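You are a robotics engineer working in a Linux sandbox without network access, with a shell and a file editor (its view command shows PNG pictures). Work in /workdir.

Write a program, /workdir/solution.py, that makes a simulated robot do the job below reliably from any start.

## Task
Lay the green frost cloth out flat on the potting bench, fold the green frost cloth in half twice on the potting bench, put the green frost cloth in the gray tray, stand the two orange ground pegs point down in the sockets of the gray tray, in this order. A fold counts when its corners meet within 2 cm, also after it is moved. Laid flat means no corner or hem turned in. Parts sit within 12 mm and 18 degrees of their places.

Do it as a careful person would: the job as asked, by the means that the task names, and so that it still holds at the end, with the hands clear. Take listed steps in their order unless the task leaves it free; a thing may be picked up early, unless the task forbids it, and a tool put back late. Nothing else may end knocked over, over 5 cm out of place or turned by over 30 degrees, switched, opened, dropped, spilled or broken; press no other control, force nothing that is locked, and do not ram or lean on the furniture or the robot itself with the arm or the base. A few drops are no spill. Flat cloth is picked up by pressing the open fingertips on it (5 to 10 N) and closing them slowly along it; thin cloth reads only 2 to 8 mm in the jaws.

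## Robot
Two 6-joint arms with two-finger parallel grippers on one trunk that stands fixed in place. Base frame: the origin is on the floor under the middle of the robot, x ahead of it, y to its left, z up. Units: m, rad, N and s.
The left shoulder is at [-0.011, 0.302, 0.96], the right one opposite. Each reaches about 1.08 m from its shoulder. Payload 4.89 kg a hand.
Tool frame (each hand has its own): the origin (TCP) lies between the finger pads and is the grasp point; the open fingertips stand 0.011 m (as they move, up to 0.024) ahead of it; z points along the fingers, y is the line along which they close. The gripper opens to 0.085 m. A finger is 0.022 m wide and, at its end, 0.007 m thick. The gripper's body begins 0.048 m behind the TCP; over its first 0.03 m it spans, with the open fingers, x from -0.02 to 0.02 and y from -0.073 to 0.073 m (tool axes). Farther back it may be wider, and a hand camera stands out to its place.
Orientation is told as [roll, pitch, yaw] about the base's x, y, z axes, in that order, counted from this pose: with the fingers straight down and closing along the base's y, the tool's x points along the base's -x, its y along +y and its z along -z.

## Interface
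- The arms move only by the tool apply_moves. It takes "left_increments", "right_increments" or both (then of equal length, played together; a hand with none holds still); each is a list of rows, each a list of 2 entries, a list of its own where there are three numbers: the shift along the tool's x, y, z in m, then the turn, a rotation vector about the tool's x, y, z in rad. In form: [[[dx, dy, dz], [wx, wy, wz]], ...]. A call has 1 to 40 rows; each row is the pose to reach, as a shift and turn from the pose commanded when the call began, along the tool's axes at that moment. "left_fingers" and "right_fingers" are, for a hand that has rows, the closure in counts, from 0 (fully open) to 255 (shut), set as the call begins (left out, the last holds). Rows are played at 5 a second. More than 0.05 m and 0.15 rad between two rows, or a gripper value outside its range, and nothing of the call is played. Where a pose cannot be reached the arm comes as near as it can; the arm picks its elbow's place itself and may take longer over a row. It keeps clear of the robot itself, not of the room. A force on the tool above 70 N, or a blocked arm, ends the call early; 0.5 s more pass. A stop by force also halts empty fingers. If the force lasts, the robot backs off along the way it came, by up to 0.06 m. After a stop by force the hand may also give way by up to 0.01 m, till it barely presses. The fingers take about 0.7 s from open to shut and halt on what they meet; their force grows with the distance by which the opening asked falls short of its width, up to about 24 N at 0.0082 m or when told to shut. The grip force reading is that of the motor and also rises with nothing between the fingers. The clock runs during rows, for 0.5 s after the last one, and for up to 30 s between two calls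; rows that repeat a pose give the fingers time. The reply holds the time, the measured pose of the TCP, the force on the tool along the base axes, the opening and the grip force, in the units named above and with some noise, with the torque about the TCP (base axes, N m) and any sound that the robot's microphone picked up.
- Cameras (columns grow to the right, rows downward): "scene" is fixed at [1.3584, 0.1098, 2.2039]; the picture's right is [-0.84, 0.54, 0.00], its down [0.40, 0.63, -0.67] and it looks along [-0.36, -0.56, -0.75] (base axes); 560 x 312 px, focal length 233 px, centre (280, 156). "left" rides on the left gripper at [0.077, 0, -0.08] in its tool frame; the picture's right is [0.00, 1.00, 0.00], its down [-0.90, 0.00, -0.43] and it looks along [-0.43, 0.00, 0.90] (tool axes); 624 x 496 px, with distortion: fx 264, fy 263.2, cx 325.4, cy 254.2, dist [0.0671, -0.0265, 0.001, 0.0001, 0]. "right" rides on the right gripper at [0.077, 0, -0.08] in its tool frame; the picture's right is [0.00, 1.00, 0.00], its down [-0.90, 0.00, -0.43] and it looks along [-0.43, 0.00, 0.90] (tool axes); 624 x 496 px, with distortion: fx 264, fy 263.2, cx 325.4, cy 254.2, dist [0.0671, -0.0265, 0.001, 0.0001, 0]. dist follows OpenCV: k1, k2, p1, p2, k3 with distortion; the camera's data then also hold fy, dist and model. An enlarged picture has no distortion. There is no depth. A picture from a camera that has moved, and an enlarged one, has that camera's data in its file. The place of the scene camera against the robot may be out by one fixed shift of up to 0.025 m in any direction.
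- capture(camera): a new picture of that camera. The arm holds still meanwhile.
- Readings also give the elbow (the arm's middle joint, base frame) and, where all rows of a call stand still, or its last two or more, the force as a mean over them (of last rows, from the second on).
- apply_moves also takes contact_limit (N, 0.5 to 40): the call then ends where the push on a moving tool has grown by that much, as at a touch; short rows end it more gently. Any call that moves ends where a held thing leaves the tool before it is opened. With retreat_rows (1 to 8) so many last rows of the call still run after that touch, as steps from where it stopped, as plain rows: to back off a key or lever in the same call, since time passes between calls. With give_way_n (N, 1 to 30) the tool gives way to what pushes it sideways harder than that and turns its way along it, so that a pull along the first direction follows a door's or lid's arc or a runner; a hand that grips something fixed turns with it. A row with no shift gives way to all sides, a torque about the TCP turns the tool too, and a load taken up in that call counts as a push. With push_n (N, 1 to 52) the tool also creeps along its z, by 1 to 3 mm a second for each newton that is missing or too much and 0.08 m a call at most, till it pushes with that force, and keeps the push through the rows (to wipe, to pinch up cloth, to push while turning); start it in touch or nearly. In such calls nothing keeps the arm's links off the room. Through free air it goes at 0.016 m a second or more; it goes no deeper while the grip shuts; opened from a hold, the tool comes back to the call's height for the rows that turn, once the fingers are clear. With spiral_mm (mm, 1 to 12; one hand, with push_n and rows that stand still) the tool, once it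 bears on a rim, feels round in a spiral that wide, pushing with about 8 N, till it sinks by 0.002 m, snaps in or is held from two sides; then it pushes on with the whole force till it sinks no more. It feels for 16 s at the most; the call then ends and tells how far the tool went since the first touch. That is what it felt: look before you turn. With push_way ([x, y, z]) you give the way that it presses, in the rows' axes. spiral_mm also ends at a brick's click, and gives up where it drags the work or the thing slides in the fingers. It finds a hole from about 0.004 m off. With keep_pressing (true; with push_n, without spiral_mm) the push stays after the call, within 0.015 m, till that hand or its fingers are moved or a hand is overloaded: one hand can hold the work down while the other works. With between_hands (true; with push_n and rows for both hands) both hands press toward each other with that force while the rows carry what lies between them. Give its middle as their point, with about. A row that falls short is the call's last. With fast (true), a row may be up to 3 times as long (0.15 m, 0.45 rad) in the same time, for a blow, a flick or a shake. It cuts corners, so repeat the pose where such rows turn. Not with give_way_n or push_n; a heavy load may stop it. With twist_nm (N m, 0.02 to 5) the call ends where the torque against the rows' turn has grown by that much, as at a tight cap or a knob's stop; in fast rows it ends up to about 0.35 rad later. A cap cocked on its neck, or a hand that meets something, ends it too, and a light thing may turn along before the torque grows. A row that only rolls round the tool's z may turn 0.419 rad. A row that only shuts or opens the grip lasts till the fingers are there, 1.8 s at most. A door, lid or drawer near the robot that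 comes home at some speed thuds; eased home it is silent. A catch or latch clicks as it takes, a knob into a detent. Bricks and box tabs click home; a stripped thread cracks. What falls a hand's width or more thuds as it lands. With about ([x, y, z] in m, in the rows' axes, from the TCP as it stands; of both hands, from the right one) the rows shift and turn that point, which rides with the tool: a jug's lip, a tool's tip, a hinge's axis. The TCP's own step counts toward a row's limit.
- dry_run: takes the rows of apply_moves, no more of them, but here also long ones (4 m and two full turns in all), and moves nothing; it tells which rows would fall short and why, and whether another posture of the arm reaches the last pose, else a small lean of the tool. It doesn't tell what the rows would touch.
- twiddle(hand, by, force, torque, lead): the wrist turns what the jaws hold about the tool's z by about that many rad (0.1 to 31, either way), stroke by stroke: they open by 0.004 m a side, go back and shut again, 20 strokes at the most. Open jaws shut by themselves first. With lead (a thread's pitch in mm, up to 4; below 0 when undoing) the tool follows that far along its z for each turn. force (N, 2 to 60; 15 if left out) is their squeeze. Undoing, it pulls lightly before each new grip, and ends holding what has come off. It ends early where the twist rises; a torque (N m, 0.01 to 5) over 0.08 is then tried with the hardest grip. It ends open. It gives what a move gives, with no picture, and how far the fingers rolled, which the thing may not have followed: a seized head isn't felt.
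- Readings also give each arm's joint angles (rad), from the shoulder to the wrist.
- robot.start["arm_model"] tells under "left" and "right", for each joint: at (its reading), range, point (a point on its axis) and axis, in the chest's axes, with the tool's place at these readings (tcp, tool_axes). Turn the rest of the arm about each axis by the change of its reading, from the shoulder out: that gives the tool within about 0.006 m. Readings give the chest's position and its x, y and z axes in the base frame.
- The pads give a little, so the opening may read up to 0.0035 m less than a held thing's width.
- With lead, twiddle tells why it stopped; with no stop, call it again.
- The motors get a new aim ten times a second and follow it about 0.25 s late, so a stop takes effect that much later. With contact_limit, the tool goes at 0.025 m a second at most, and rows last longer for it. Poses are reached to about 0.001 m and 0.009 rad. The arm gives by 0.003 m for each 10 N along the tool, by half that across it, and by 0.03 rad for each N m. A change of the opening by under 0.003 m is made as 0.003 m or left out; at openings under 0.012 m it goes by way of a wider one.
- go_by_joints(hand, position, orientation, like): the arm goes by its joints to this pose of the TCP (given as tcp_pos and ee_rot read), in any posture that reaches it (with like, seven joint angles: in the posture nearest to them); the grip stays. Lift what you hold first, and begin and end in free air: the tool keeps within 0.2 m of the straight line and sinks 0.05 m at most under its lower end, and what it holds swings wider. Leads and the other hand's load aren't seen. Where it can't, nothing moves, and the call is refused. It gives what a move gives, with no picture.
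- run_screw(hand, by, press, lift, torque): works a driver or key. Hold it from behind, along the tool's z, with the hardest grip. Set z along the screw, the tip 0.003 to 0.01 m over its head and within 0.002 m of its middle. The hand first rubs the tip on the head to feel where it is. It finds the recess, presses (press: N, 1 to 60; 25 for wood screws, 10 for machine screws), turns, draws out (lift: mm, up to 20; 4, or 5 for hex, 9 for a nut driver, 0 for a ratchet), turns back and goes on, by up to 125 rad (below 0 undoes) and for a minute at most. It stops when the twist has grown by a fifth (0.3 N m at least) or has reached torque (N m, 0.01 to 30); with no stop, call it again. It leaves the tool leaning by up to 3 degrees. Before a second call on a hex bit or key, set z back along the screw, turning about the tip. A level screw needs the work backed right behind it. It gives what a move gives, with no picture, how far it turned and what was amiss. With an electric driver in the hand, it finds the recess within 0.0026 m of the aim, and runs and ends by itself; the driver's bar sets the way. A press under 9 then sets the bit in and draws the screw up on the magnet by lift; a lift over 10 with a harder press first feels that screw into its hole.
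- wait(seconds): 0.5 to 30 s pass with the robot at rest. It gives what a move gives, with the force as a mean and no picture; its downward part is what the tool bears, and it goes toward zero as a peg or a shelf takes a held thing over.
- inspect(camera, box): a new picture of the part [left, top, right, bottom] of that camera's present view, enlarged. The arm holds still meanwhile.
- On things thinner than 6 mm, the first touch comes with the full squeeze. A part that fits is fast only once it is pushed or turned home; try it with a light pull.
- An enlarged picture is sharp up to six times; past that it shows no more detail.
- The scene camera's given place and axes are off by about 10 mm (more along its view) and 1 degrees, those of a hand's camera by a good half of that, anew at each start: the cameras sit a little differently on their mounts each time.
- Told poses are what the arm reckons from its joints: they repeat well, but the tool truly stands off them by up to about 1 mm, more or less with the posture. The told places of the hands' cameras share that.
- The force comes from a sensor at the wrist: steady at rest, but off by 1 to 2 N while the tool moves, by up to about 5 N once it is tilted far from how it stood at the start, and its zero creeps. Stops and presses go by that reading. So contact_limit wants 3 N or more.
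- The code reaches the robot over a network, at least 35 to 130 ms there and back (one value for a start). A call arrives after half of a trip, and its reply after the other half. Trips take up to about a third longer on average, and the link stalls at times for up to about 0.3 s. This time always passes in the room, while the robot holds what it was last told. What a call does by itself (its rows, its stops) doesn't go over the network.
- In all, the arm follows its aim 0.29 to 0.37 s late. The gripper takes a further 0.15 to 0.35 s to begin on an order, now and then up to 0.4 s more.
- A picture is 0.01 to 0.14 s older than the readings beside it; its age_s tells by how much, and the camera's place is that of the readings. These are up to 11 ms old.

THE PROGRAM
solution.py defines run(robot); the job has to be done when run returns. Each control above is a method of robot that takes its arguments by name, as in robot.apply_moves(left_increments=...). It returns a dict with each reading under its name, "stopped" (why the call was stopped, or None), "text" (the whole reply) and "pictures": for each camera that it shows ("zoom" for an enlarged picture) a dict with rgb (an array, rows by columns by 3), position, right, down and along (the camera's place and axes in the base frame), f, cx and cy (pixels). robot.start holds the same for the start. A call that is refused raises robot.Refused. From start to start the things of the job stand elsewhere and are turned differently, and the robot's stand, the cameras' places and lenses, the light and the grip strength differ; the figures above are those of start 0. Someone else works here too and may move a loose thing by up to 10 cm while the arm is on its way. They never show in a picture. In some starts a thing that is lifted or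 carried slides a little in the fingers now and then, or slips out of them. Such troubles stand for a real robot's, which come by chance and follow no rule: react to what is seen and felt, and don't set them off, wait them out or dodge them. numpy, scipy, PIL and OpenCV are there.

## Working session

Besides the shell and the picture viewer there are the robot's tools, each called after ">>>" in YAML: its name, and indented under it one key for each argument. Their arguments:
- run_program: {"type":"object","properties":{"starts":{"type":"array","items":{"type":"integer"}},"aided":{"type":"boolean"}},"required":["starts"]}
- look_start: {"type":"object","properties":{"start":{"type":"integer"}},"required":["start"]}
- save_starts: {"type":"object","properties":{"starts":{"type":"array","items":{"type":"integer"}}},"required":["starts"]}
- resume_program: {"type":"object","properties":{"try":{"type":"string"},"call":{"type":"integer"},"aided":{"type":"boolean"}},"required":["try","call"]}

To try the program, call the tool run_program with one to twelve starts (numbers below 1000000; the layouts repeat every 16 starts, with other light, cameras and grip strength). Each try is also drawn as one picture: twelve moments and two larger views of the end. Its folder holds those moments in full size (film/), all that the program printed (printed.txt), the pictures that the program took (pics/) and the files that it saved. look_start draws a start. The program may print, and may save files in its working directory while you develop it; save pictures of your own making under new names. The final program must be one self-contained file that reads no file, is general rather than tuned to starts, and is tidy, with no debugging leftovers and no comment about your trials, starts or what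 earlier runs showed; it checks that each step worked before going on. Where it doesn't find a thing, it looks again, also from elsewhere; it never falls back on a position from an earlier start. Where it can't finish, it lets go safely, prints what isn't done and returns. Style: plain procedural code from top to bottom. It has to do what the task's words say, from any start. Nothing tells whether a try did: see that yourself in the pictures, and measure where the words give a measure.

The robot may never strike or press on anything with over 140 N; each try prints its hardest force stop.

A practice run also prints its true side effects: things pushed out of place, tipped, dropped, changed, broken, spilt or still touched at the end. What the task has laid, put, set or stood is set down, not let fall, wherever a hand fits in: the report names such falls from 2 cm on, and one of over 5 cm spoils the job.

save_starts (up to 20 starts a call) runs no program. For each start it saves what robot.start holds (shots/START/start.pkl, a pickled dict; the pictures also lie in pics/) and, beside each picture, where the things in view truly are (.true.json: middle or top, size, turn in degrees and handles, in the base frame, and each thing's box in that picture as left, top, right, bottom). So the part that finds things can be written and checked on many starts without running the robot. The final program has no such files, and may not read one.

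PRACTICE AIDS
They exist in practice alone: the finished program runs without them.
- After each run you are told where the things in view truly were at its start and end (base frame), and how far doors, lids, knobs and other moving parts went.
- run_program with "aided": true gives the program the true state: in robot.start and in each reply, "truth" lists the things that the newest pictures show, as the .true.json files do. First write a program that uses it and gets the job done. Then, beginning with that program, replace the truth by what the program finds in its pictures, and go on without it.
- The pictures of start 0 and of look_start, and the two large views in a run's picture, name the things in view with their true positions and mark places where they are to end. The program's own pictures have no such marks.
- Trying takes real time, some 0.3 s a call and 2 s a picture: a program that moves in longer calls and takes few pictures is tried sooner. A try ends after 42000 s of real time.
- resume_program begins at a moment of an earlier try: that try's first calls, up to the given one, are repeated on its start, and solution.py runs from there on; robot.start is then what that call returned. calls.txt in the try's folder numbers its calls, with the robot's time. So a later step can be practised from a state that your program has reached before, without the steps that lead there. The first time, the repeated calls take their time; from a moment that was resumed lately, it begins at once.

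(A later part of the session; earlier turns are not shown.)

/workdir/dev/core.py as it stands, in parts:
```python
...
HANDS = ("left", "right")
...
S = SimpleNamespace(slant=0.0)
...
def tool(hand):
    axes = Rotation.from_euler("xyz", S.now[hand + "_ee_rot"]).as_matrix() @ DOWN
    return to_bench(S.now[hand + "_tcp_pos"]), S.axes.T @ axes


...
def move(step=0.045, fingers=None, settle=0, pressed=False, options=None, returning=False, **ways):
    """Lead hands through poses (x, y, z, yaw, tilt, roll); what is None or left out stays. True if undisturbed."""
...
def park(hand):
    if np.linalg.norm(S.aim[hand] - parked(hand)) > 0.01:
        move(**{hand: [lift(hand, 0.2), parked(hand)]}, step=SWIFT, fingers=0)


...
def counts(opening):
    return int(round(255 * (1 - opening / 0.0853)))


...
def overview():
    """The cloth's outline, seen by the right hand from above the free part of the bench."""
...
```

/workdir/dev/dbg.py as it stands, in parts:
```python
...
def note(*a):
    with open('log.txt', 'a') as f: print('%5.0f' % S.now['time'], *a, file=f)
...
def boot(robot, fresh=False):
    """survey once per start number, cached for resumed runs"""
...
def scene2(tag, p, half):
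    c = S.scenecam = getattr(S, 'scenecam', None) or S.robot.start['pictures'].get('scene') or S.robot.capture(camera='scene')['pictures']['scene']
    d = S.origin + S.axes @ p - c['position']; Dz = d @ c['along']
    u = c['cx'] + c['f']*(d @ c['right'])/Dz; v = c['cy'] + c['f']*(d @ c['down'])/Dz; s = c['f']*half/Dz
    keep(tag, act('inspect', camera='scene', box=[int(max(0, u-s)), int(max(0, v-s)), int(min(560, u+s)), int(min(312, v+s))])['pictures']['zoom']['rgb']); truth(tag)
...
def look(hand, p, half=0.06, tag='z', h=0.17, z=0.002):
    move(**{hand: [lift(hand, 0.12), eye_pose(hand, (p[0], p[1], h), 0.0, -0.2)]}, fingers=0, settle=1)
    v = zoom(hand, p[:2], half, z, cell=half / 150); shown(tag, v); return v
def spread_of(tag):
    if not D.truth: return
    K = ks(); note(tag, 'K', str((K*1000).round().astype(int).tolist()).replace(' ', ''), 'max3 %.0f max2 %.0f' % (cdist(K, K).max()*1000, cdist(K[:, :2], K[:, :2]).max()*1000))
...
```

```bash
cd /workdir; cat dev/flat.py
```

```text
def corners_within(view, line):
    """The outline's corners, but for those that the view's own border makes."""
    inside = cv2.erode(view.shown.astype(np.uint8), np.ones((21, 21)), borderValue=0)
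    return [c for c in (corners_of(line) if line is not None else [])
            if inside[tuple(np.clip((c.place - view.corner) / view.cell, 0, len(inside) - 1).astype(int)[::-1])]]


def blunt_corner(line, inward):
    """The outline's outermost point against a direction, taken for a corner that is turned in."""
    return SimpleNamespace(place=line[np.argmin(line @ inward)], inward=unit(inward), merit=-4.0)


def closer_look(hand, corner, yaw, tilt):
    """A corner as it shows from close above it, or None."""
    above = (*(np.array([*corner.place, 0.0]) - 0.125 * attitude(yaw, tilt)[:, 2]), yaw, tilt, 0.0)
    move(**{hand: [lift(hand, 0.12), above]}, step=SWIFT, fingers=0, settle=1)
    view = zoom(hand, corner.place, 0.07, cell=0.0005)
    line = outline_of(view, green_of(view))
    shown('close', view, line)
    if line is None or np.linalg.norm(line - corner.place, axis=1).min() > 0.03:
        return None
    alike = [c for c in corners_within(view, line) if np.linalg.norm(c.place - corner.place) < 0.035 and c.inward @ corner.inward > 0.7]
    blunt = blunt_corner(line[np.linalg.norm(line - corner.place, axis=1) < 0.035], corner.inward)
    return max(alike + [blunt], key=lambda c: c.merit)


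def pick_corner(hand, corner, yaw_near=None):
    """Look at a corner from close by and pinch it. A thin grip may hold the mere tip, so it is taken anew once."""
    depth, raised = 0.016, False
    for _ in range(4):
        hold = hold_at(hand, corner.place, corner.inward, 1, depth, yaw_near)
        corner = hold and closer_look(hand, corner, hold.yaw, hold.tilt)
        hold = corner and hold_at(hand, corner.place, corner.inward, 1, depth, yaw_near)
        if not hold:
            note('   no stance', hand, corner and corner.place)
            return False
        opening = pinch(hand, hold)
        if opening > (0.00135 if raised else 0.00175):
            return True
        raised = opening > 0.0008
        depth = 0.015 if raised else min(depth + 0.005, 0.026)
        grip([hand], counts(0.04))
    return False


def slide(hand, start, shift, closing=RIGHTWARD, level=0.0):
    """Press the shut fingertips on something that lies about so high and draw it along."""
    stance = pinch_attitude(hand, [start + shift, start], closing, level=level)
    if stance:
        move(**{hand: [lift(hand, 0.14)] + [standing(start, level + z, 0.0, *stance, 0.0) for z in (0.08, 0.015)]}, fingers=255)
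        move(**{hand: [standing(start, -0.004, 0.0, *stance, 0.0)]}, step=0.012, options={"contact_limit": 4})
        move(**{hand: [(None, None, S.aim[hand][2] - 0.002), (*(S.aim[hand][:2] + shift),)]}, step=0.02, settle=1)
        note('   slide', start.round(3), shift.round(3), S.now[hand + '_force'])
        move(**{hand: [lift(hand, 0.12)]})


def turn_out(corner):
    """Stroke outward with one slanting fingertip just above the cloth, which opens a corner that lies turned in."""
    hold = hold_at("right", corner.place, corner.inward, 1, 0.04)

    def stroke(run, height):
        return standing(corner.place + run * corner.inward, height, 0.045, hold.yaw, hold.tilt, -0.45 * hold.side)

    move(right=[lift("right", 0.1), stroke(0.035, 0.07), stroke(0.035, 0.012)], fingers=counts(0.045))
    move(right=[stroke(0.035, -0.004)], step=0.012, options={"contact_limit": 4})
    level = S.aim["right"][2] - stroke(0.035, 0.0)[2] + 0.0025
    move(right=[stroke(0.035, level), stroke(-0.04, level), stroke(-0.045, 0.03), stroke(-0.02, 0.08)], step=0.012)
    note('   turn out', corner.place.round(3), round(level, 4))


def let_go(*hands, opening=0.06):
    grip(hands, counts(opening), rows=3)
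    move(**{h: [(None, None, S.aim[h][2] + 0.1)] for h in hands})


# ------------------------------------------------- the cloth in both hands

def by_hem(left, across, span, way):
    """Ways for the hands that hold a hem from its left end on, through (distance ahead, height, the cloth's slope)."""
    ahead, ways = np.array([-across[1], across[0]]), {h: [] for h in HANDS}
    for forward, height, slope in way:
        for hand, side in zip(HANDS, (-1, 1)):
            square = round(np.cos(S.turn[hand]))
            yaw = heading(across) + S.turn[hand] + side * abs(square) * np.arctan(np.cos(slope))
            tilt = -side * square * np.arcsin(np.sin(slope) / np.sqrt(2))
            roll = -0.35 * np.cos(yaw) if hand == "left" and not square else 0.0
            run = span / 2 + side * (span / 2 - 0.01 * np.cos(slope) ** 2)
            swing = side * across * APART[hand] * np.cos(slope) ** 2 * (span < 0.2)
            if hand == "left" and S.slant:
                swing = -S.slant * np.cos(slope) ** 2 * unit(across + np.sign(np.cos(slope)) * ahead)
            ways[hand].append(tips_at(left + forward * ahead + run * across, height, *leaning(yaw, tilt, roll, swing)))
    return ways


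def carry(span, way, **options):
    """Lead the held hem, square to the bench, through (x, height, the cloth's slope)."""
    return move(**by_hem(np.array([0.0, SIDE - 0.02 * (span < 0.378)]), RIGHTWARD, span, way), **options)


def both_hold():
    return all(holds(h) for h in HANDS)


def hang(slope, longest):
    """Lift the cloth in both hands, turn it square to the bench and draw it taut; tells the hands' distance or None."""
    left, right = (tips_of(h)[:2] for h in HANDS)
    span, top = np.linalg.norm(right - left) - 0.03, [(-0.17, LONG + 0.02, PLUMB)]
    move(**by_hem(left, unit(right - left), span, [(0.0, 0.07, (3 * slope + PLUMB) / 4)]), step=0.04)
    if both_hold() and carry(span, top):
        carry(longest, top, step=0.003 if slope else 0.0012, options={"contact_limit": 3})
        span = np.linalg.norm(tips_of("left") - tips_of("right")) - 0.003
        note('span %.3f' % span, [(S.now[h + '_opening'], near(h), round(np.degrees(S.aim[h][3]))) for h in HANDS], S.now['right_force']); scene('hang', 0.25, 0.42)
        return span if both_hold() else None
    return None


def drop_of(span):
    """How far the cloth hangs down when it is held by a long hem or by a short one."""
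    return SHORT if span > 0.378 else LONG


def trailing(start, travel, drop, low):
    """The way of a hem that lays the cloth hanging from it on the bench, touching down at a shallow angle."""
    runs = np.linspace(0, abs(travel), 9)
    heights = np.maximum(low, drop - np.interp(runs, (0, 0.05, 0.12, 0.205, 0.305, 0.6), (0.008, 0.026, 0.053, 0.118, 0.224, 0.65)))
    bends = np.minimum(2.4 * runs, np.interp(heights, (0.012, 0.07, 0.15, 0.26), (1.38, 1.0, 0.6, 0.33)))
    return [*zip(start + np.sign(travel) * runs, heights, PLUMB + np.sign(travel) * bends)]


def lay(span, start, end, low):
    """Lay the hanging cloth on the bench from one x to another, and bring the held hem down there."""
    drop = drop_of(span)
    return (carry(span, [(start, drop + 0.02, PLUMB)], settle=4)
            and carry(span, trailing(start, end - start, drop, low) + [(end, low, PLUMB + 1.38 * np.sign(end - start))],
                      step=0.025, settle=1))


# ------------------------------------------------------------- laying flat

def usable(corner):
    x, y = corner.place
    return EDGE + 0.012 < x < 0.22 and -0.76 < y < -0.165 and hold_at("right", corner.place, corner.inward, 1, 0.04)


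def comb(span):
    """Let the cloth down before the bench and draw it over the edge, which strokes its lower hem straight.

    The held corners are set down hard, which leaves their tips standing up for the grips of several layers.
    """
    end = min(FAR, farthest("left", SIDE, 0.03, 0.65))
    carry(span, [(EDGE - 0.045, SHORT + 0.03, PLUMB)], settle=4)
    carry(span, [(EDGE - 0.045, min(0.3, end - EDGE - 0.05), PLUMB), (end - 0.08, 0.08, 2.5), (end, 0.022, 2.95)], step=0.025, settle=1)
    carry(span, [(end, -0.002, 3.1)], step=0.008, options={"contact_limit": 4})


def trailing_tips():
    """The corners of the cloth that lies before the left hand which the right may take next, the best first."""
    line = overview()
    tips = [c for c in corners_of(line) if c.inward[0] < -0.3 and c.merit > -4]
    farthest_out = blunt_corner(line, [-1.0, 0.0])
    tips += [farthest_out] * all(np.linalg.norm(c.place - farthest_out.place) > 0.03 for c in tips)
    tips = [c for c in tips if c.place[0] > EDGE + 0.07 and usable(c)]
    note('tips', [(c.place.round(3), round(c.merit, 1)) for c in tips])
    return sorted(tips, key=lambda c: -np.clip(c.merit, -2.0, -0.5) - 10 * c.place[1])[:2]


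def next_corner(span, triangle):
    """Lay the cloth down toward the robot and move the right hand on to a corner that trails next to the left one."""
    start = min(farthest("left", SIDE - 0.02, 0.29 if triangle else LONG, 1.6), farthest("right", SIDE, 0.0, 0.2) + 0.045, 0.1)
    if triangle:
        carry(span, [(min(start, 0.01), 0.315, PLUMB)], settle=4)
        carry(span, [(min(start, 0.01) - 0.14, 0.215, 1.25), (-0.235, 0.05, 0.6)], step=0.025)
    else:
        lay(span, start, -0.25, 0.05)
    if not both_hold():
        return False
    let_go("right")
    move(left=[(-0.27, -0.185) if triangle else (-0.29, -0.2) if start > 0.03 else (-0.36, -0.15)])
    S.turn = {"left": max(S.turn["left"] - np.pi, -1.25), "right": 0.0}
    tips = trailing_tips() if holds("left") else []
    for tip in tips:
        if pick_corner("right", tip, -1.0):
            if S.now["right_opening"] < 0.0025 or tip is tips[-1]:
                return True
            let_go("right")
    return False


def spread(slope, longest):
    """With two corners in the hands, go on to a hem, the long one if it may be; True if the cloth was laid out by it."""
    span, fresh = hang(slope, longest), slope != PLUMB
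    if span and not (fresh and span > 0.378):
        span, fresh = next_corner(span, not fresh) and hang(np.pi, 0.58), False
    if span and span > LONG + 0.015:
        span = next_corner(span, True) and hang(np.pi, 0.58)
    if not span or span > LONG + 0.015:
        return False
    if fresh and span > 0.39:
        comb(span)
    else:
        lay(span, EDGE + 0.01, min(0.05, farthest("left", SIDE - 0.02, 0.01, 0.5)), 0.09)
    scene('away', 0.05, 0.36)
    if not both_hold():
        return False
    let_go(*HANDS, opening=0.07)
    return True


def watch_edge():
    """The outline and corners of what lies on the bench by its front edge, as the left hand sees them."""
    view = zoom("left", (-0.16, -0.28), 0.16)
    line = outline_of(view, green_of(view) * (view.x > EDGE + 0.003))
    shown('tail', view)
    return line, corners_within(view, line)


def take_tail():
    """Draw the cloth that hangs from the right hand over the bench's edge, and take its last corner in the left."""
    crossing, aside = np.array([EDGE, -0.235]), along(-0.9)
    for height in (0.38, 0.27):
        park("left")
        move(right=[(None, None, 0.32, None, 0, 0), (-0.2, -0.3, 0.62, 0.9), (*(crossing - 0.05 * DRAG),)], settle=4)
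        move(right=[(None, None, height), (*(crossing + (height - 0.04) * DRAG), 0.24)], step=0.03)
        if not holds("right"):
            return False
        move(left=[eye_pose("left", (-0.25, -0.1, 0.3), 0.0, 0.0)], step=SWIFT, fingers=0, settle=1)
        for _ in range(6):
            line = watch_edge()[0]
            if line is None or line[:, 0].min() > EDGE + 0.025:
                break
            pull = 0.022 if line[:, 0].min() > EDGE + 0.006 else 0.045
            move(right=[(*(S.aim["right"][:3] + pull * np.array([*DRAG, 0.3])),)], step=0.02, settle=1)
        reach, height = min(np.linalg.norm(S.aim["right"][:2] - crossing), 0.46), S.aim["right"][2] - 0.05
        for more in (0.0, 0.06):
            move(right=[(*(crossing + (reach + more) * aside), height, 0.65)])
            tail = min(watch_edge()[1], key=lambda c: c.place @ DRAG - 0.012 * max(c.merit, -3), default=None)
            note('tail', tail and (tail.place.round(3), round(tail.merit, 1)), near('right'))
            if not holds("right"):
                return False
            if tail and tail.place[0] > EDGE + 0.012 and -0.335 < tail.place[1] < -0.165:
                if pick_corner("left", tail, 0.8):
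                    return True
                break
    move(right=[(None, None, 0.06)])
    let_go("right")
    return False


def take_hem(hem):
    """Take the near hem's left and right corner in the two hands, or else nothing."""
    left, right = hem
    way = heading(right.place - left.place)
    if not pick_corner("right", right, way + np.pi / 4):
        return False
    if clearance({"left": (*left.place, 0.12, 0.8, 0.3, 0.0)}) < 0.21:
        move(right=[tips_at(tips_of("right")[:2], 0.02, S.aim["right"][3], -0.55)])
    if not pick_corner("left", left, 0.8):
        let_go("right")
        return False
    S.turn = {"left": np.pi * round((S.aim["left"][3] - way + np.pi / 4) / np.pi), "right": 0.0}
    return True


def box_of(line):
    """The outline's near left, far left, far right and near right corners."""
    return np.array([line[np.argmax(line @ way)] for way in ([-1, 1], [1, 1], [1, -1], [-1, -1])])


def area_of(line):
    return cross(line, np.roll(line, -1, 0)).sum() / 2


def four_corners(line):
    """Where the outline's four sides would meet, in the order of its box, and how far the cloth keeps from there."""
    corners = []
    for outward in ([-1, 1], [1, 1], [1, -1], [-1, -1]):
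        onward = np.roll(line, -np.argmax(line @ outward), 0)
        (p, a), (q, b) = ((side[35:65].mean(0), unit((side[65:95] - side[35:65]).mean(0))) for side in (onward, onward[::-1]))
        tip = p + a * cross(q - p, b) / cross(a, b) if abs(a @ b) < 0.3 else onward[0] + 0.03 * unit(outward)
        gaps = np.linalg.norm(line - tip, axis=1)
        corners.append(SimpleNamespace(tip=tip, gap=gaps.min(), place=line[gaps.argmin()], inward=-unit(outward)))
    return corners


def tidy_up(line, stroked):
    """If the cloth lies open by a long hem, turn out a corner or draw it away from the bench's edge; True if so."""
    box = box_of(line)
    far, lags = box[1:3], FAR - box[1:3, 0]
    if not (LONG - 0.06 < far[0, 1] - far[1, 1] < LONG + 0.02 and area_of(line) > -0.85 * area_of(box)):
        return False
    overhangs = line[:, 0].min() < EDGE + 0.014
    ears = [c for c in four_corners(line) if c.gap > 0.011 and not times_in(stroked, c.place) and usable(c)]
    aside = np.clip(SIDE + 0.005 - LONG / 2 - far[:, 1].mean(), -0.03, 0.03)
    if ears and len(stroked) < 5 and (overhangs or area_of(line) > 0.92 * SHORT * LONG):
        stroked.append(ears[0].place)
        turn_out(ears[0])
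    elif overhangs and lags.min() > 0.03:
        middle = line[np.argmin(np.linalg.norm(line - far.mean(0), axis=1))]
        slide("right", middle - [0.03, 0.0], np.array([lags.min() - 0.01, aside]))
    elif overhangs and lags.max() > 0.004:
        side = lags.argmax()
        slide("right", far[side] + [-0.025, 0.025 if side else -0.025], np.array([min(lags[side] + 0.012, 0.06), aside / 2]))
    else:
        return False
    return True


def near_hem(line):
    """The two ends of the outline's near side, be they sound corners or not; None if they make no hem."""
    ends = []
    for inward in ([1.0, -1.0], [1.0, 1.0]):
        blunt = blunt_corner(line, inward)
        ends.append(max([blunt] + [c for c in corners_of(line) if np.linalg.norm(c.place - blunt.place) < 0.025
                                   and c.inward @ blunt.inward > 0.8], key=lambda c: c.merit))
    hem = ends[1].place - ends[0].place
    return ends if 0.27 < -hem[1] < LONG + 0.02 and abs(hem[0]) < 0.15 else None


def draw_off_board(hem):
    """If a hem's left corner lies on the board, draw the hem to the right by its other corner."""
    left, right = hem
    if left.place[1] < -0.168 or not usable(right):
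        return False
    slide("right", right.place + 0.035 * right.inward, (left.place[1] + 0.21) * RIGHTWARD)
    return True


def dent_of(line):
    """How far the outline strays from four straight sides."""
    box = np.array([c.tip for c in four_corners(line)])
    return np.abs([cross(line - a, unit(b - a)) for a, b in zip(box, np.roll(box, 1, 0))]).min(0).max()


def lies_flat(line):
    box = box_of(line)
    return (area_of(line) > 0.965 * SHORT * LONG and max(c.gap for c in four_corners(line)) <= 0.011 and dent_of(line) < 0.016
            and np.linalg.norm(box[0] - box[3]) > LONG - 0.03 and box[0, 1] > -0.3 and box[:, 0].min() > EDGE + 0.008)


def lies_folded(line):
    return area_of(line) < 0.58 * SHORT * LONG and len(line) > 600 and dent_of(line) < 0.02 and max(c.gap for c in four_corners(line)) < 0.025


def take_any(line, tried):
    """Take the likeliest corner in the right hand, or else any part of the cloth's edge; of folds, the top layer."""
    corner = max(filter(usable, corners_of(line)), key=lambda c: c.merit - 3 * times_in(tried, c.place), default=None)
    if corner and times_in(tried, corner.place) < 2:
        tried.append(corner.place)
        if lies_folded(line):
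            pinch("right", hold_at("right", corner.place + 0.02 * corner.inward, corner.inward, 1, 0.035), roll=0.0)
        else:
            pick_corner("right", corner)
        return
    sides = np.roll(line, -8, 0) - np.roll(line, 8, 0)
    edge = [SimpleNamespace(place=place, inward=along(heading(side) + np.pi / 2)) for place, side in zip(line[::20], sides[::20])]
    edge.sort(key=lambda e: times_in(tried, e.place) - np.linalg.norm(e.place - line.mean(0)))
    spot = next(filter(usable, edge), None)
    if spot is None:
        raise Unfinished("the cloth lies out of reach")
    tried.append(spot.place)
    gather("right", hold_at("right", spot.place, spot.inward, 1, 0.04))


def times_in(tried, place):
    return sum(np.linalg.norm(place - earlier) < 0.015 for earlier in tried)


def clear_hands():
    """Put down what the left hand holds, unless the right holds it too, and get that hand out of the way."""
    if both_hold():
        let_go("left")
    elif holds("left"):
        park("right")
        y = next((y for y in (-0.33, -0.28) if clearance({"left": (-0.17, y, 0.56, 0, 0, 0)}) > 0.19), -0.24)
        move(left=[(None, None, 0.3, None, 0, 0), (-0.17, y, 0.56, 0.0)], settle=2)
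        move(left=[(None, None, 0.25), (min(0.0, farthest("left", y, 0.0, 0.5)), y, 0.05)], step=0.035)
        let_go("left")
    park("left")


def lay_flat():
    """Open the cloth till it lies flat with a long hem toward the robot; tells its outline."""
    tried, stroked, laid, passes = [], [], False, 0
    for _ in range(60):
        clear_hands()
        if not holds("right"):
            line = overview()
            note('area %.2f' % (area_of(line) / SHORT / LONG), *(['gaps', [round(c.gap * 1000) for c in four_corners(line)], 'dent %.0f' % (dent_of(line) * 1000), 'T', D.truth and D.truth['lies_open']] if area_of(line) > 0.8 * SHORT * LONG else []))
            if lies_flat(line):
                return line
            if S.now['time'] - D.t0 > D.cap: raise Unfinished('slow')
            if tidy_up(line, stroked):
                continue
            hem = near_hem(line) if area_of(line) > (0.35 if laid else 0.55) * SHORT * LONG and not lies_folded(line) else None
            stroked, passes = [], passes + 1
            if hem and passes < 6 and draw_off_board(hem):
                continue
            if hem and passes < 6 and all(map(usable, hem)):
                laid = not take_hem(hem) or spread(0.0, np.linalg.norm(hem[0].place - hem[1].place) + 0.04)
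                continue
            take_any(line, tried)
        laid, passes = False, 0
        if holds("right") and take_tail():
            S.turn = {h: np.pi / 2 for h in HANDS}
            laid = spread(PLUMB, 0.6)
    raise Unfinished("the cloth does not lie flat")
```

```bash
cd /workdir
ls runs | tail -8; cat runs/075_start14/log.txt | cut -c1-220; sed -n 150,215p runs/075_start14/calls.txt | cut -c1-150
```

```text
071_start5
071_start7
071_start8
071_start9
072_start14
073_start14
074_start14
075_start14
  220 brink -0.2849 [-1.3, -0.2, 0.0]
  227 over open 1.0 [[176,-191,1],[-192,-198,14],[-191,-646,1],[176,-637,19]]
  227 area 1.00 gaps [5, 7, 3, 4] dent 5 T 1.0
  227 FLAT box [[-196,-191],[180,-189],[181,-644],[-192,-645]] sides [376. 455. 373. 454.] gaps [5, 7, 3, 4] dent 5 area 0.999
  236    pinch right 0.016 0.0015 k2 22
  246    pinch right 0.015 0.0019 k2 8
  256    pinch left 0.016 0.0019 k1 14
  266 span 0.409 [(0.0019, 'k1 14', 90), (0.0019, 'k2 8', -90)] [-0.8, 1.7, -0.7]
  266 hang open 0.09 [[-159,-176,127],[-170,-192,484],[-170,-619,487],[-149,-610,129]]
  274    by left 463 69 [-0.083 -0.184  0.328] [-0.2727 -0.6555]
  274    by right 131 362 [-0.044 -0.634  0.326] [-0.2722 -0.6562]
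  274 pull 0.221 lag 0.009
  274    at K [[-304,-213,-34],[-87,-200,211],[-45,-622,213],[-274,-658,1]] d [328. 423. 314. 448.]
  276    by left 468 70 [-0.073 -0.182  0.328] [-0.3122 -0.7057]
  276    by right 121 360 [-0.034 -0.633  0.327] [-0.2637 -0.656 ]
  276 pull 0.230 lag 0.001
  276    at K [[-312,-212,-17],[-78,-200,211],[-35,-622,214],[-266,-657,1]] d [327. 425. 316. 448.]
  276    by left 529 355 [-0.073 -0.182  0.328] [-0.2957 -0.2065]
  276    by right 177 70 [-0.034 -0.633  0.327] [-0.2878 -0.2074]
  278    by left 446 247 [-0.178 -0.231  0.249] [-0.3003 -0.2108]
  278    by right 208 250 [-0.142 -0.616  0.249] [-0.264  -0.6556]
  278 low [-0.3003 -0.2108] [-0.264  -0.6556]
  278 look K [[-312,-212,-16],[-179,-221,131],[-134,-625,136],[-266,-657,1]] d [198. 407. 192. 448.]
  282 tips [-0.289 -0.224  0.015] [-0.252 -0.613  0.014] k0(-2,22,36) k1(6,0,-9)
  282 rel open 0.49 [[-308,-213,-21],[-292,-228,25],[-252,-612,31],[-266,-657,1]]
  291 over open 0.5 [[-309,-213,-21],[-309,-219,3],[-279,-633,9],[-265,-658,1]]
  291 F1 K [[-309,-213,-21],[-309,-219,3],[-279,-633,9],[-265,-658,1]] d [ 25. 415.  30. 448.]
  291 F1 box [[-306,-201],[-136,-182],[-95,-636],[-285,-661]] sides [171. 457. 191. 461.] gaps [14, 1, 1, 21] dent 18 area 0.490
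  297    scoop left [-0.314 -0.213] -0.61 [-0.296 -0.225] 0.0
  297    before K [[-309,-213,-21],[-309,-219,3],[-279,-633,9],[-265,-658,1]] d [ 25. 415.  30. 448.]
  313    scooped 0.0022 k0(2,1,-24) k1(4,-0,-20)
  327    pinch right 0.021 0.003 k1 160
  337 span 0.152 [(0.0022, 'k0(-0,0,-22) k1(6,-1,-20)'), (0.0019, '')]
  337 hang open 0.06 [[-200,-231,499],[-201,-228,493],[-202,-224,52],[-168,-213,55]]
  345    by left 137 115 [-0.015 -0.116  0.299] [-0.2656 -0.3843]
  345    by right 150 358 [-0.007 -0.417  0.405] [-0.2592 -0.3767]
  345 pull 0.249 lag 0.004
  345    at K [[-7,-229,296],[-8,-227,290],[-243,-211,8],[-245,-193,1]] d [  6. 367.  19. 381.]
  346    by left 135 117 [-0.012 -0.115  0.3  ] [-0.2654 -0.3843]
  346    by right 146 356 [-0.003 -0.416  0.405] [-0.2599 -0.3765]
  346 pull 0.253 lag 0.005
  346    at K [[-3,-227,296],[-4,-225,290],[-243,-211,8],[-245,-193,1]] d [  6. 370.  19. 383.]
  347    by left 133 118 [-0.005 -0.115  0.3  ] [-0.2652 -0.3841]
  347    by right 141 357 [ 0.002 -0.417  0.406] [-0.26   -0.3764]
  347 pull 0.258 lag 0.005
  347    at K [[3,-228,296],[2,-225,290],[-243,-211,8],[-245,-193,1]] d [  7. 374.  19. 387.]
  349    by left 125 115 [-0.002 -0.115  0.299] [-0.2657 -0.3846]
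  349    by right 137 358 [ 0.006 -0.416  0.406] [-0.2597 -0.3767]
  349 pull 0.263 lag 0.005
  349    at K [[7,-227,295],[6,-225,289],[-243,-211,8],[-245,-193,1]] d [  6. 376.  19. 389.]
  349    by right 162 235 [ 0.006 -0.416  0.406] [-0.2433 -0.193 ]
  352    by left 130 225 [-0.079 -0.1    0.154] [-0.2434 -0.1937]
  352    by right 303 138 [-0.131 -0.384  0.246] [-0.2428 -0.1932]
  352    by left 288 267 [-0.079 -0.1    0.154] [-0.272  -0.3996]
  352    by right 188 271 [-0.131 -0.384  0.246] [-0.2579 -0.3778]
  352 low [-0.2428 -0.1932] [-0.2579 -0.3778]
  352 look K [[-129,-200,139],[-125,-198,133],[-244,-211,8],[-245,-193,1]] d [  7. 173.  19. 180.]
  356 tips [-0.226 -0.212  0.014] [-0.238 -0.343  0.014] k0(-2,-0,-23) k1(6,-1,-20) k2(-15,-13,-6) k3(-4,-28,-12)
  356 rel open 0.26 [[-237,-197,29],[-230,-194,26],[-247,-210,10],[-246,-192,1]]
  365 over open 0.27 [[-286,-223,8],[-279,-221,1],[-287,-243,1],[-265,-206,1]]
  365 F2 K [[-286,-223,8],[-279,-221,1],[-287,-243,1],[-265,-206,1]] max3 43 max2 43
  365 F2 box [[-286,-200],[-57,-226],[-89,-423],[-304,-409]] sides [231. 200. 216. 209.] gaps [18, 4, 5, 4] dent 16 area 0.257
  394    gather left 0.05 7/2 6/3 6/5 4/4 6/3 5/5 2/7 5/5 0.0022 k0(7,1,-18) k1(12,1,-2) k2(29,10,-1) k3(-10,2,1)
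  395    behind 0.0 k0(7,1,-18) k1(11,1,-2) k2(29,41,43) k3(-11,41,36)
  401 hung K [[117,-115,384],[125,-121,369],[-58,-158,1],[-64,-142,27]] max3 423 max2 190
  401 hung open 0.18 [[117,-115,384],[125,-121,369],[-58,-158,1],[-64,-142,27]]
  414 tray K [[-88,65,30],[-81,66,21],[-61,-169,2],[-68,-143,23]] max3 236 max2 235
150 281.6 s capture
151 281.7 s inspect
152 283.1 s apply_moves
153 285.6 s apply_moves
154 288.9 s apply_moves
155 291.1 s apply_moves
156 291.2 s inspect
157 293.4 s apply_moves
158 296.6 s apply_moves
159 296.6 s inspect
160 300.0 s apply_moves
161 303.2 s apply_moves
162 305.7 s apply_moves
163 307.4 s apply_moves
164 309.2 s apply_moves
165 310.4 s apply_moves
166 312.1 s apply_moves
167 313.3 s apply_moves
168 316.0 s apply_moves
169 316.1 s inspect
170 317.8 s apply_moves
171 319.5 s apply_moves
172 320.5 s apply_moves
173 326.7 s apply_moves
174 329.2 s apply_moves
175 332.7 s apply_moves
176 336.9 s apply_moves
177 336.9 s capture
178 337.0 s inspect
179 339.4 s apply_moves
180 340.5 s apply_moves
181 344.9 s apply_moves
182 344.9 s inspect
183 345.0 s inspect
184 346.2 s apply_moves
185 346.2 s inspect
186 346.3 s inspect
187 347.4 s apply_moves
188 347.5 s inspect
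189 347.6 s inspect
190 348.8 s apply_moves
191 348.8 s inspect
192 348.9 s inspect
193 349.0 s inspect
194 352.4 s apply_moves
195 352.4 s inspect
196 352.5 s inspect
197 352.6 s inspect
198 352.7 s inspect
199 355.7 s apply_moves
200 355.7 s inspect
201 357.1 s apply_moves
202 359.6 s apply_moves
203 362.9 s apply_moves
204 365.1 s apply_moves
205 365.1 s inspect
206 367.6 s apply_moves
207 367.6 s inspect
208 370.0 s apply_moves
209 374.1 s apply_moves
210 374.2 s inspect
211 377.9 s apply_moves
212 379.8 s apply_moves
213 381.3 s apply_moves
214 382.9 s apply_moves
215 384.4 s apply_moves
```

```bash
cd /workdir; cat dev/mk.sh dev/v.sh dev/s.sh; cat > dev/x24.py <<'E'


def st(tag):
    scene2(tag, [-0.17, -0.29, 0.0], 0.19)


def run(robot):
    boot(robot); S.brink = -0.2849
    note({h: S.aim[h].round(3) for h in HANDS}, {h: tool(h)[1].round(2).tolist() for h in HANDS})
    st('held')
    move(right=[(None, None, S.aim['right'][2] + 0.012)], fingers=counts(0.045), settle=3)
    st('ropen'); note(S.now['right_force'])
    move(right=[tuple(S.aim['right'][:3] - 0.09 * tool('right')[1][:, 2])], step=0.02)
    st('rup')
    move(left=[(None, None, S.aim['left'][2] + 0.008)], fingers=counts(0.025), settle=3)
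    st('lopen'); note(S.now['left_force'])
    move(left=[tuple(S.aim['left'][:3] - 0.07 * tool('left')[1][:, 2])], step=0.015)
    st('lup')
    park('left')
    line = overview(); spread_of('F2')
    look('right', line.mean(0), 0.16, 'p2', 0.33)
E
dev/mk.sh flat fold x24
```

```text
#!/bin/sh
cd /workdir; cat dev/core.py dev/dbg.py $(for x in "$@"; do echo dev/$x.py; done) > solution.py; python3 -m py_compile solution.py
#!/bin/sh
# v.sh RUNGLOB pattern cols height : equal-height montage
cd /workdir; python3 - "$@" <<'P'
import sys, glob, re, os, cv2, numpy as np
run, pat, cols, H = sys.argv[1], sys.argv[2], int(sys.argv[3]), int(sys.argv[4])
ds = sorted(glob.glob('runs/%s_start*' % run), key=lambda d: (d[:8], int(re.search(r'start(\d+)', d).group(1))))
if len(sys.argv) > 5: ds = [d for d in ds if re.search(r'start(\d+)', d).group(1) in sys.argv[5].split(',')]
rows = []
for d in ds:
    ims = []
    for f in sorted(glob.glob(d+'/*.jpg')):
        if re.search(pat, os.path.basename(f)):
            im = cv2.imread(f); im = cv2.resize(im, (im.shape[1]*H//im.shape[0], H), interpolation=cv2.INTER_AREA)
            cv2.putText(im, d[5:8]+'/'+f.split('_start')[1][:-4], (3, 13), 0, 0.42, (0, 255, 255), 1); ims.append(im)
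    rows.append(ims)
if cols < 0: rows = [sum(rows, [])]; cols = -cols
rows = [np.hstack(r[i:i+cols]) for r in rows for i in range(0, len(r), cols)]
W = max(r.shape[1] for r in rows)
out = np.vstack([np.pad(r, ((0, 0), (0, W-r.shape[1]), (0, 0))) for r in rows]); cv2.imwrite('dev/m.png', out); print(out.shape)
P
#!/bin/sh
# s.sh RUN starts... : one-line story per start
r=$1; shift; for s in "$@"; do echo "== $s"; grep -E "${P:-gather|pinch|span|STOP|slide|area|turn out|FLAT|F1|F2|tray|UNFIN|PEGS|SHORT|no stance}" /workdir/runs/${r}_start$s/log.txt | grep -vE "${X:-zzzz}" | sed -E 's/np.float64//g; s/array//g; s/ +/ /g; s/gather /g/; s/pinch //; s/ \[[-0-9, ]*\] 0\./ 0./; s/STOP stopped in row [0-9]+ //; s/the held thing left.*/lost/; s/the force on the tool.*/FORCE/; s/left/L/g; s/right/R/g; s/0\.00/./g; s/span (0\.[0-9]+).*/SPAN \1/; s/slide .*/slide/; s/turn out .*/plough/; s/, /,/g; s/ 0\.0[0-9]+ / /; s/area 0/A/; s/box [^ ]* //; s/SHORT.*row [0-9]+: (.{25}).*/SHORT \1/' | cut -c1-${W:-110} | tr -d '\n' | sed -E 's/ ([0-9]+) ([A-Za-z(])/;\1 \2/g'; echo; done
```

>>> resume_program:
  try: "075_start14"
  call: 199
  aided: true

```text
start 14: the program ran to its end; ended at 372 s after 15 calls; force stops 0; side effects: none; picture: runs/076_start14/film.png
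truly, at the start (base frame, m): green frost cloth middle [0.789, -0.185, 0.828], its own corners [[0.78, -0.066, 0.801], [0.687, -0.142, 0.816], [0.849, -0.288, 0.807], [0.803, -0.12, 0.839]], 16% lying open; potting bench top [1.11, 0.41, 0.8], turned -90.0 degrees; gray tray top [0.864, 0.25, 0.817], turned -90.0 degrees; orange ground peg middle [0.637, 0.318, 0.82], turned 180.0 degrees; orange ground peg middle [0.637, 0.182, 0.82], turned 0.0 degrees; frost kit board middle [0.812, 0.25, 0.806], turned -90.0 degrees; gray tray middle [0.851, 0.25, 0.838], turned -90.0 degrees
truly, at the end (base frame, m): green frost cloth middle [0.718, -0.038, 0.806], its own corners [[0.619, 0.059, 0.808], [0.626, 0.062, 0.801], [0.618, 0.04, 0.803], [0.619, 0.058, 0.801]], 26% lying open; potting bench top [1.11, 0.41, 0.8], turned -90.0 degrees; gray tray top [0.864, 0.25, 0.817], turned -90.0 degrees; orange ground peg middle [0.637, 0.318, 0.82], turned 180.0 degrees; orange ground peg middle [0.637, 0.182, 0.82], turned 0.0 degrees; gray tray middle [0.851, 0.25, 0.838], turned -90.0 degrees; frost kit board middle [0.812, 0.25, 0.806], turned -90.0 degrees; grow bag rim middle [0.779, 0.986, 0.993]
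```

```bash
cd /workdir; cat runs/076_start14/log.txt | cut -c1-260; dev/v.sh 076 . 4 330
```

```text
  356 {'left': array([-0.236, -0.196,  0.029, -2.535,  0.1  ,  0.874]), 'right': array([-0.237, -0.357,  0.033, -0.748, -0.496,  0.41 ])} {'left': [[0.82, 0.43, 0.38], [0.57, -0.48, -0.67], [-0.1, 0.76, -0.64]], 'right': [[-0.64, 0.76, -0.05], [0.6, 0.54, 0.59
  356 held open 0.26 [[-237,-197,29],[-230,-194,26],[-247,-210,10],[-246,-192,1]]
  358 ropen open 0.26 [[-237,-197,29],[-230,-194,26],[-246,-210,11],[-246,-192,1]]
  358 [-0.5, -1.2, -1.3]
  360 rup open 0.26 [[-237,-197,29],[-230,-194,26],[-247,-209,8],[-246,-192,1]]
  361 lopen open 0.26 [[-241,-196,29],[-235,-191,25],[-247,-209,8],[-246,-191,1]]
  361 [-2.1, 1.0, 1.9]
  363 lup open 0.26 [[-246,-190,8],[-239,-187,1],[-248,-209,3],[-246,-191,1]]
  369 over open 0.26 [[-246,-190,8],[-239,-187,1],[-248,-209,3],[-246,-191,1]]
  369 F2 K [[-246,-190,8],[-239,-187,1],[-248,-209,3],[-246,-191,1]] max3 23 max2 23
(660, 2368, 3)
```

View /workdir/dev/m.png

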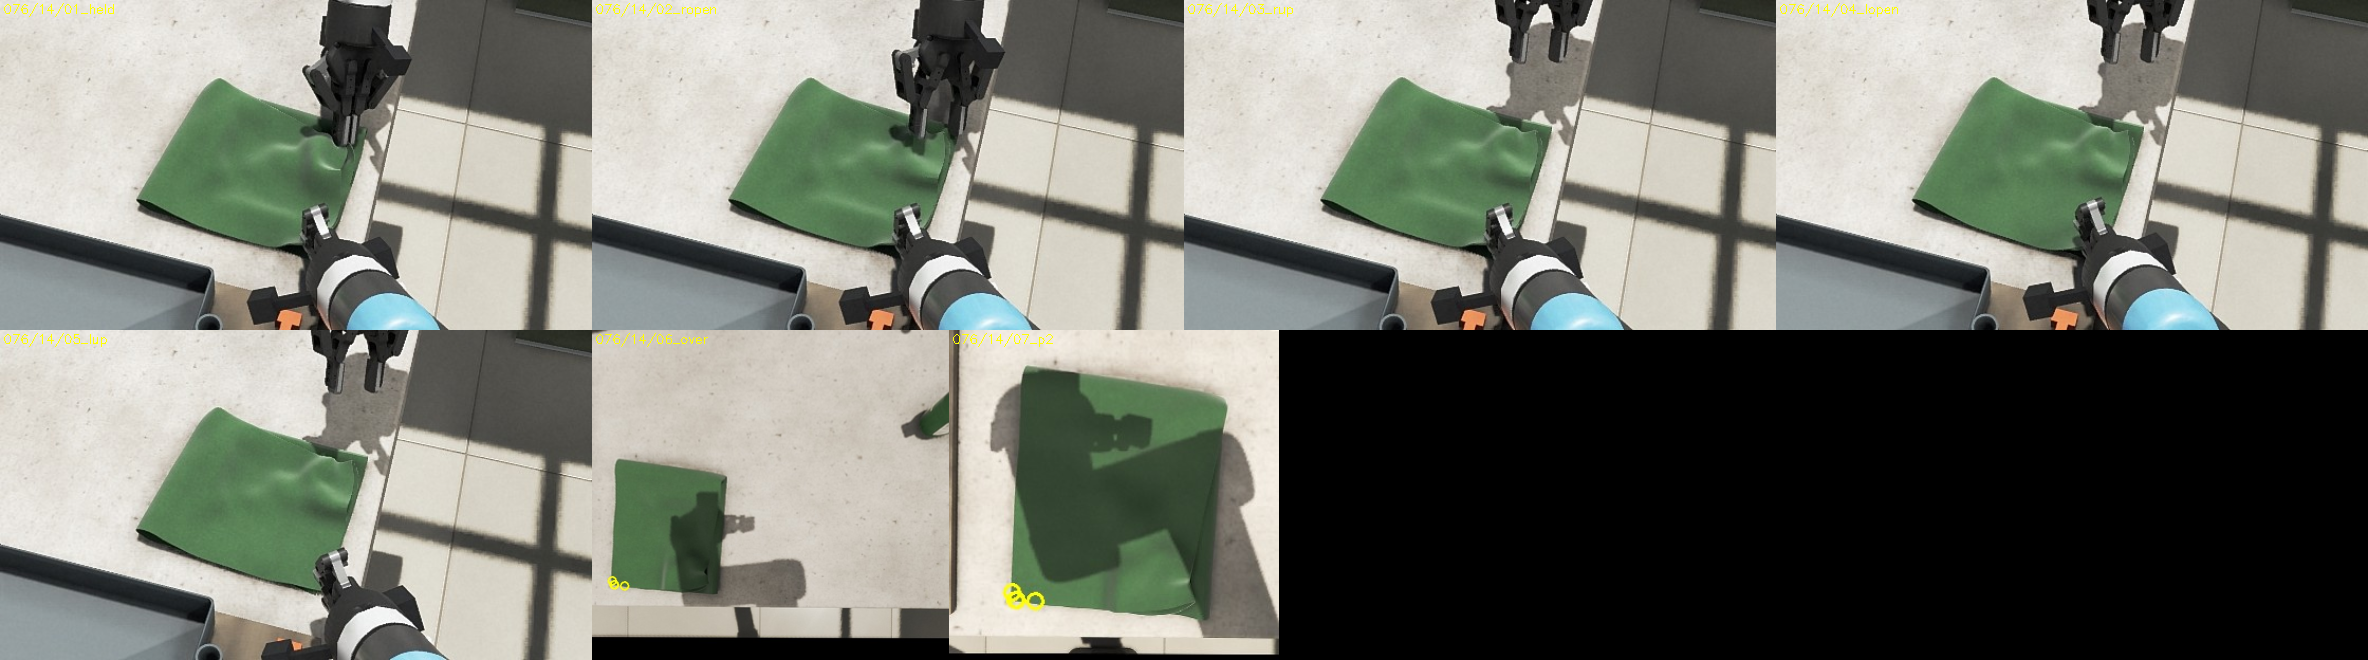

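```bash
cd /workdir; ls runs/075_start14/*.jpg | xargs -n1 basename | tr '\n' ' '; for r in 072 073 074; do echo == $r; grep -E "F1 K|scooped|pinch right 0.02|span 0.1|look K|F2 K|tray K" runs/${r}_start14/log.txt | cut -c1-170; done; dev/v.sh 075 '^(0[1-9]|1[0-7]|3[0-4])_(over|close|hang)|^(2[89]|3[0-2])_low' 6 330
```

```text
01_over.jpg 02_close.jpg 03_close.jpg 04_close.jpg 05_hang.jpg 06_low.jpg 07_low.jpg 08_low.jpg 09_low.jpg 10_low.jpg 11_low.jpg 12_low.jpg 13_low.jpg 14_rel.jpg 15_over.jpg 16_close.jpg 17_close.jpg 18_hang.jpg 19_low.jpg 20_low.jpg 21_low.jpg 22_low.jpg 23_low.jpg 24_low.jpg 25_low.jpg 26_low.jpg 27_low.jpg 28_low.jpg 29_low.jpg 30_low.jpg 31_low.jpg 32_rel.jpg 33_over.jpg 34_p2.jpg 35_behind.jpg 36_hung.jpg 37_tray.jpg == 072
  265 look K [[-270,-203,1],[-162,-216,136],[-119,-623,141],[-226,-649,1]] d [173. 410. 178. 448.]
  278 F1 K [[-270,-203,1],[-262,-207,15],[-234,-636,2],[-226,-650,1]] d [ 17. 430.  16. 449.]
== 073
  278 look K [[-309,-208,-10],[-192,-217,136],[-145,-630,139],[-258,-653,1]] d [187. 416. 180. 448.]
  290 F1 K [[-310,-208,-8],[-299,-211,13],[-267,-641,6],[-258,-653,1]] d [ 24. 431.  16. 448.]
  313    scooped 0.0022 k0(-0,1,-18) k1(-5,-0,-13)
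  331    pinch right 0.021 0.0019 k1 155
  339 span 0.148 [(0.0022, 'k0(-3,-0,-17) k1(-3,-1,-14)'), (0.0019, '')]
  350 look K [[-183,-194,140],[-183,-195,137],[-308,-230,-77],[-280,-223,-77]] d [  3. 250.  29. 240.]
  363 F2 K [[-300,-214,9],[-300,-212,0],[-313,-230,-78],[-282,-222,-75]] max3 89 max2 32
  393    scooped 0.0022 k0(-7,0,-10) k1(-3,1,6)
  412 tray K [[-79,70,31],[-77,67,18],[-91,-135,15],[-90,-133,17]] max3 207 max2 206
== 074
  277 look K [[-307,-205,-23],[-189,-215,136],[-145,-621,140],[-274,-654,1]] d [198. 409. 193. 451.]
  290 F1 K [[-313,-206,-19],[-295,-204,14],[-286,-632,8],[-274,-655,1]] d [ 38. 428.  27. 451.]
  312    scooped 0.0022 k0(3,1,-25) k1(-14,-0,-17)
  321    pinch right 0.021 0.0022 k1 144
  330 span 0.142 [(0.0022, 'k0(0,-0,-25) k1(-12,-1,-17)'), (0.0022, '')]
  342 look K [[-189,-206,145],[-194,-219,145],[-316,-241,-20],[-290,-234,-37]] d [ 14. 206.  32. 210.]
  355 F2 K [[-315,-223,-16],[-310,-240,-25],[-315,-254,-40],[-287,-242,-44]] max3 44 max2 34
  383    scooped 0.0059 k0(-2,3,-40) k1(14,3,-31) k2(36,9,-26) k3(6,13,17)
  402 tray K [[-109,98,44],[-115,83,34],[-128,66,40],[-105,61,18]] max3 45 max2 37
(990, 2296, 3)
```

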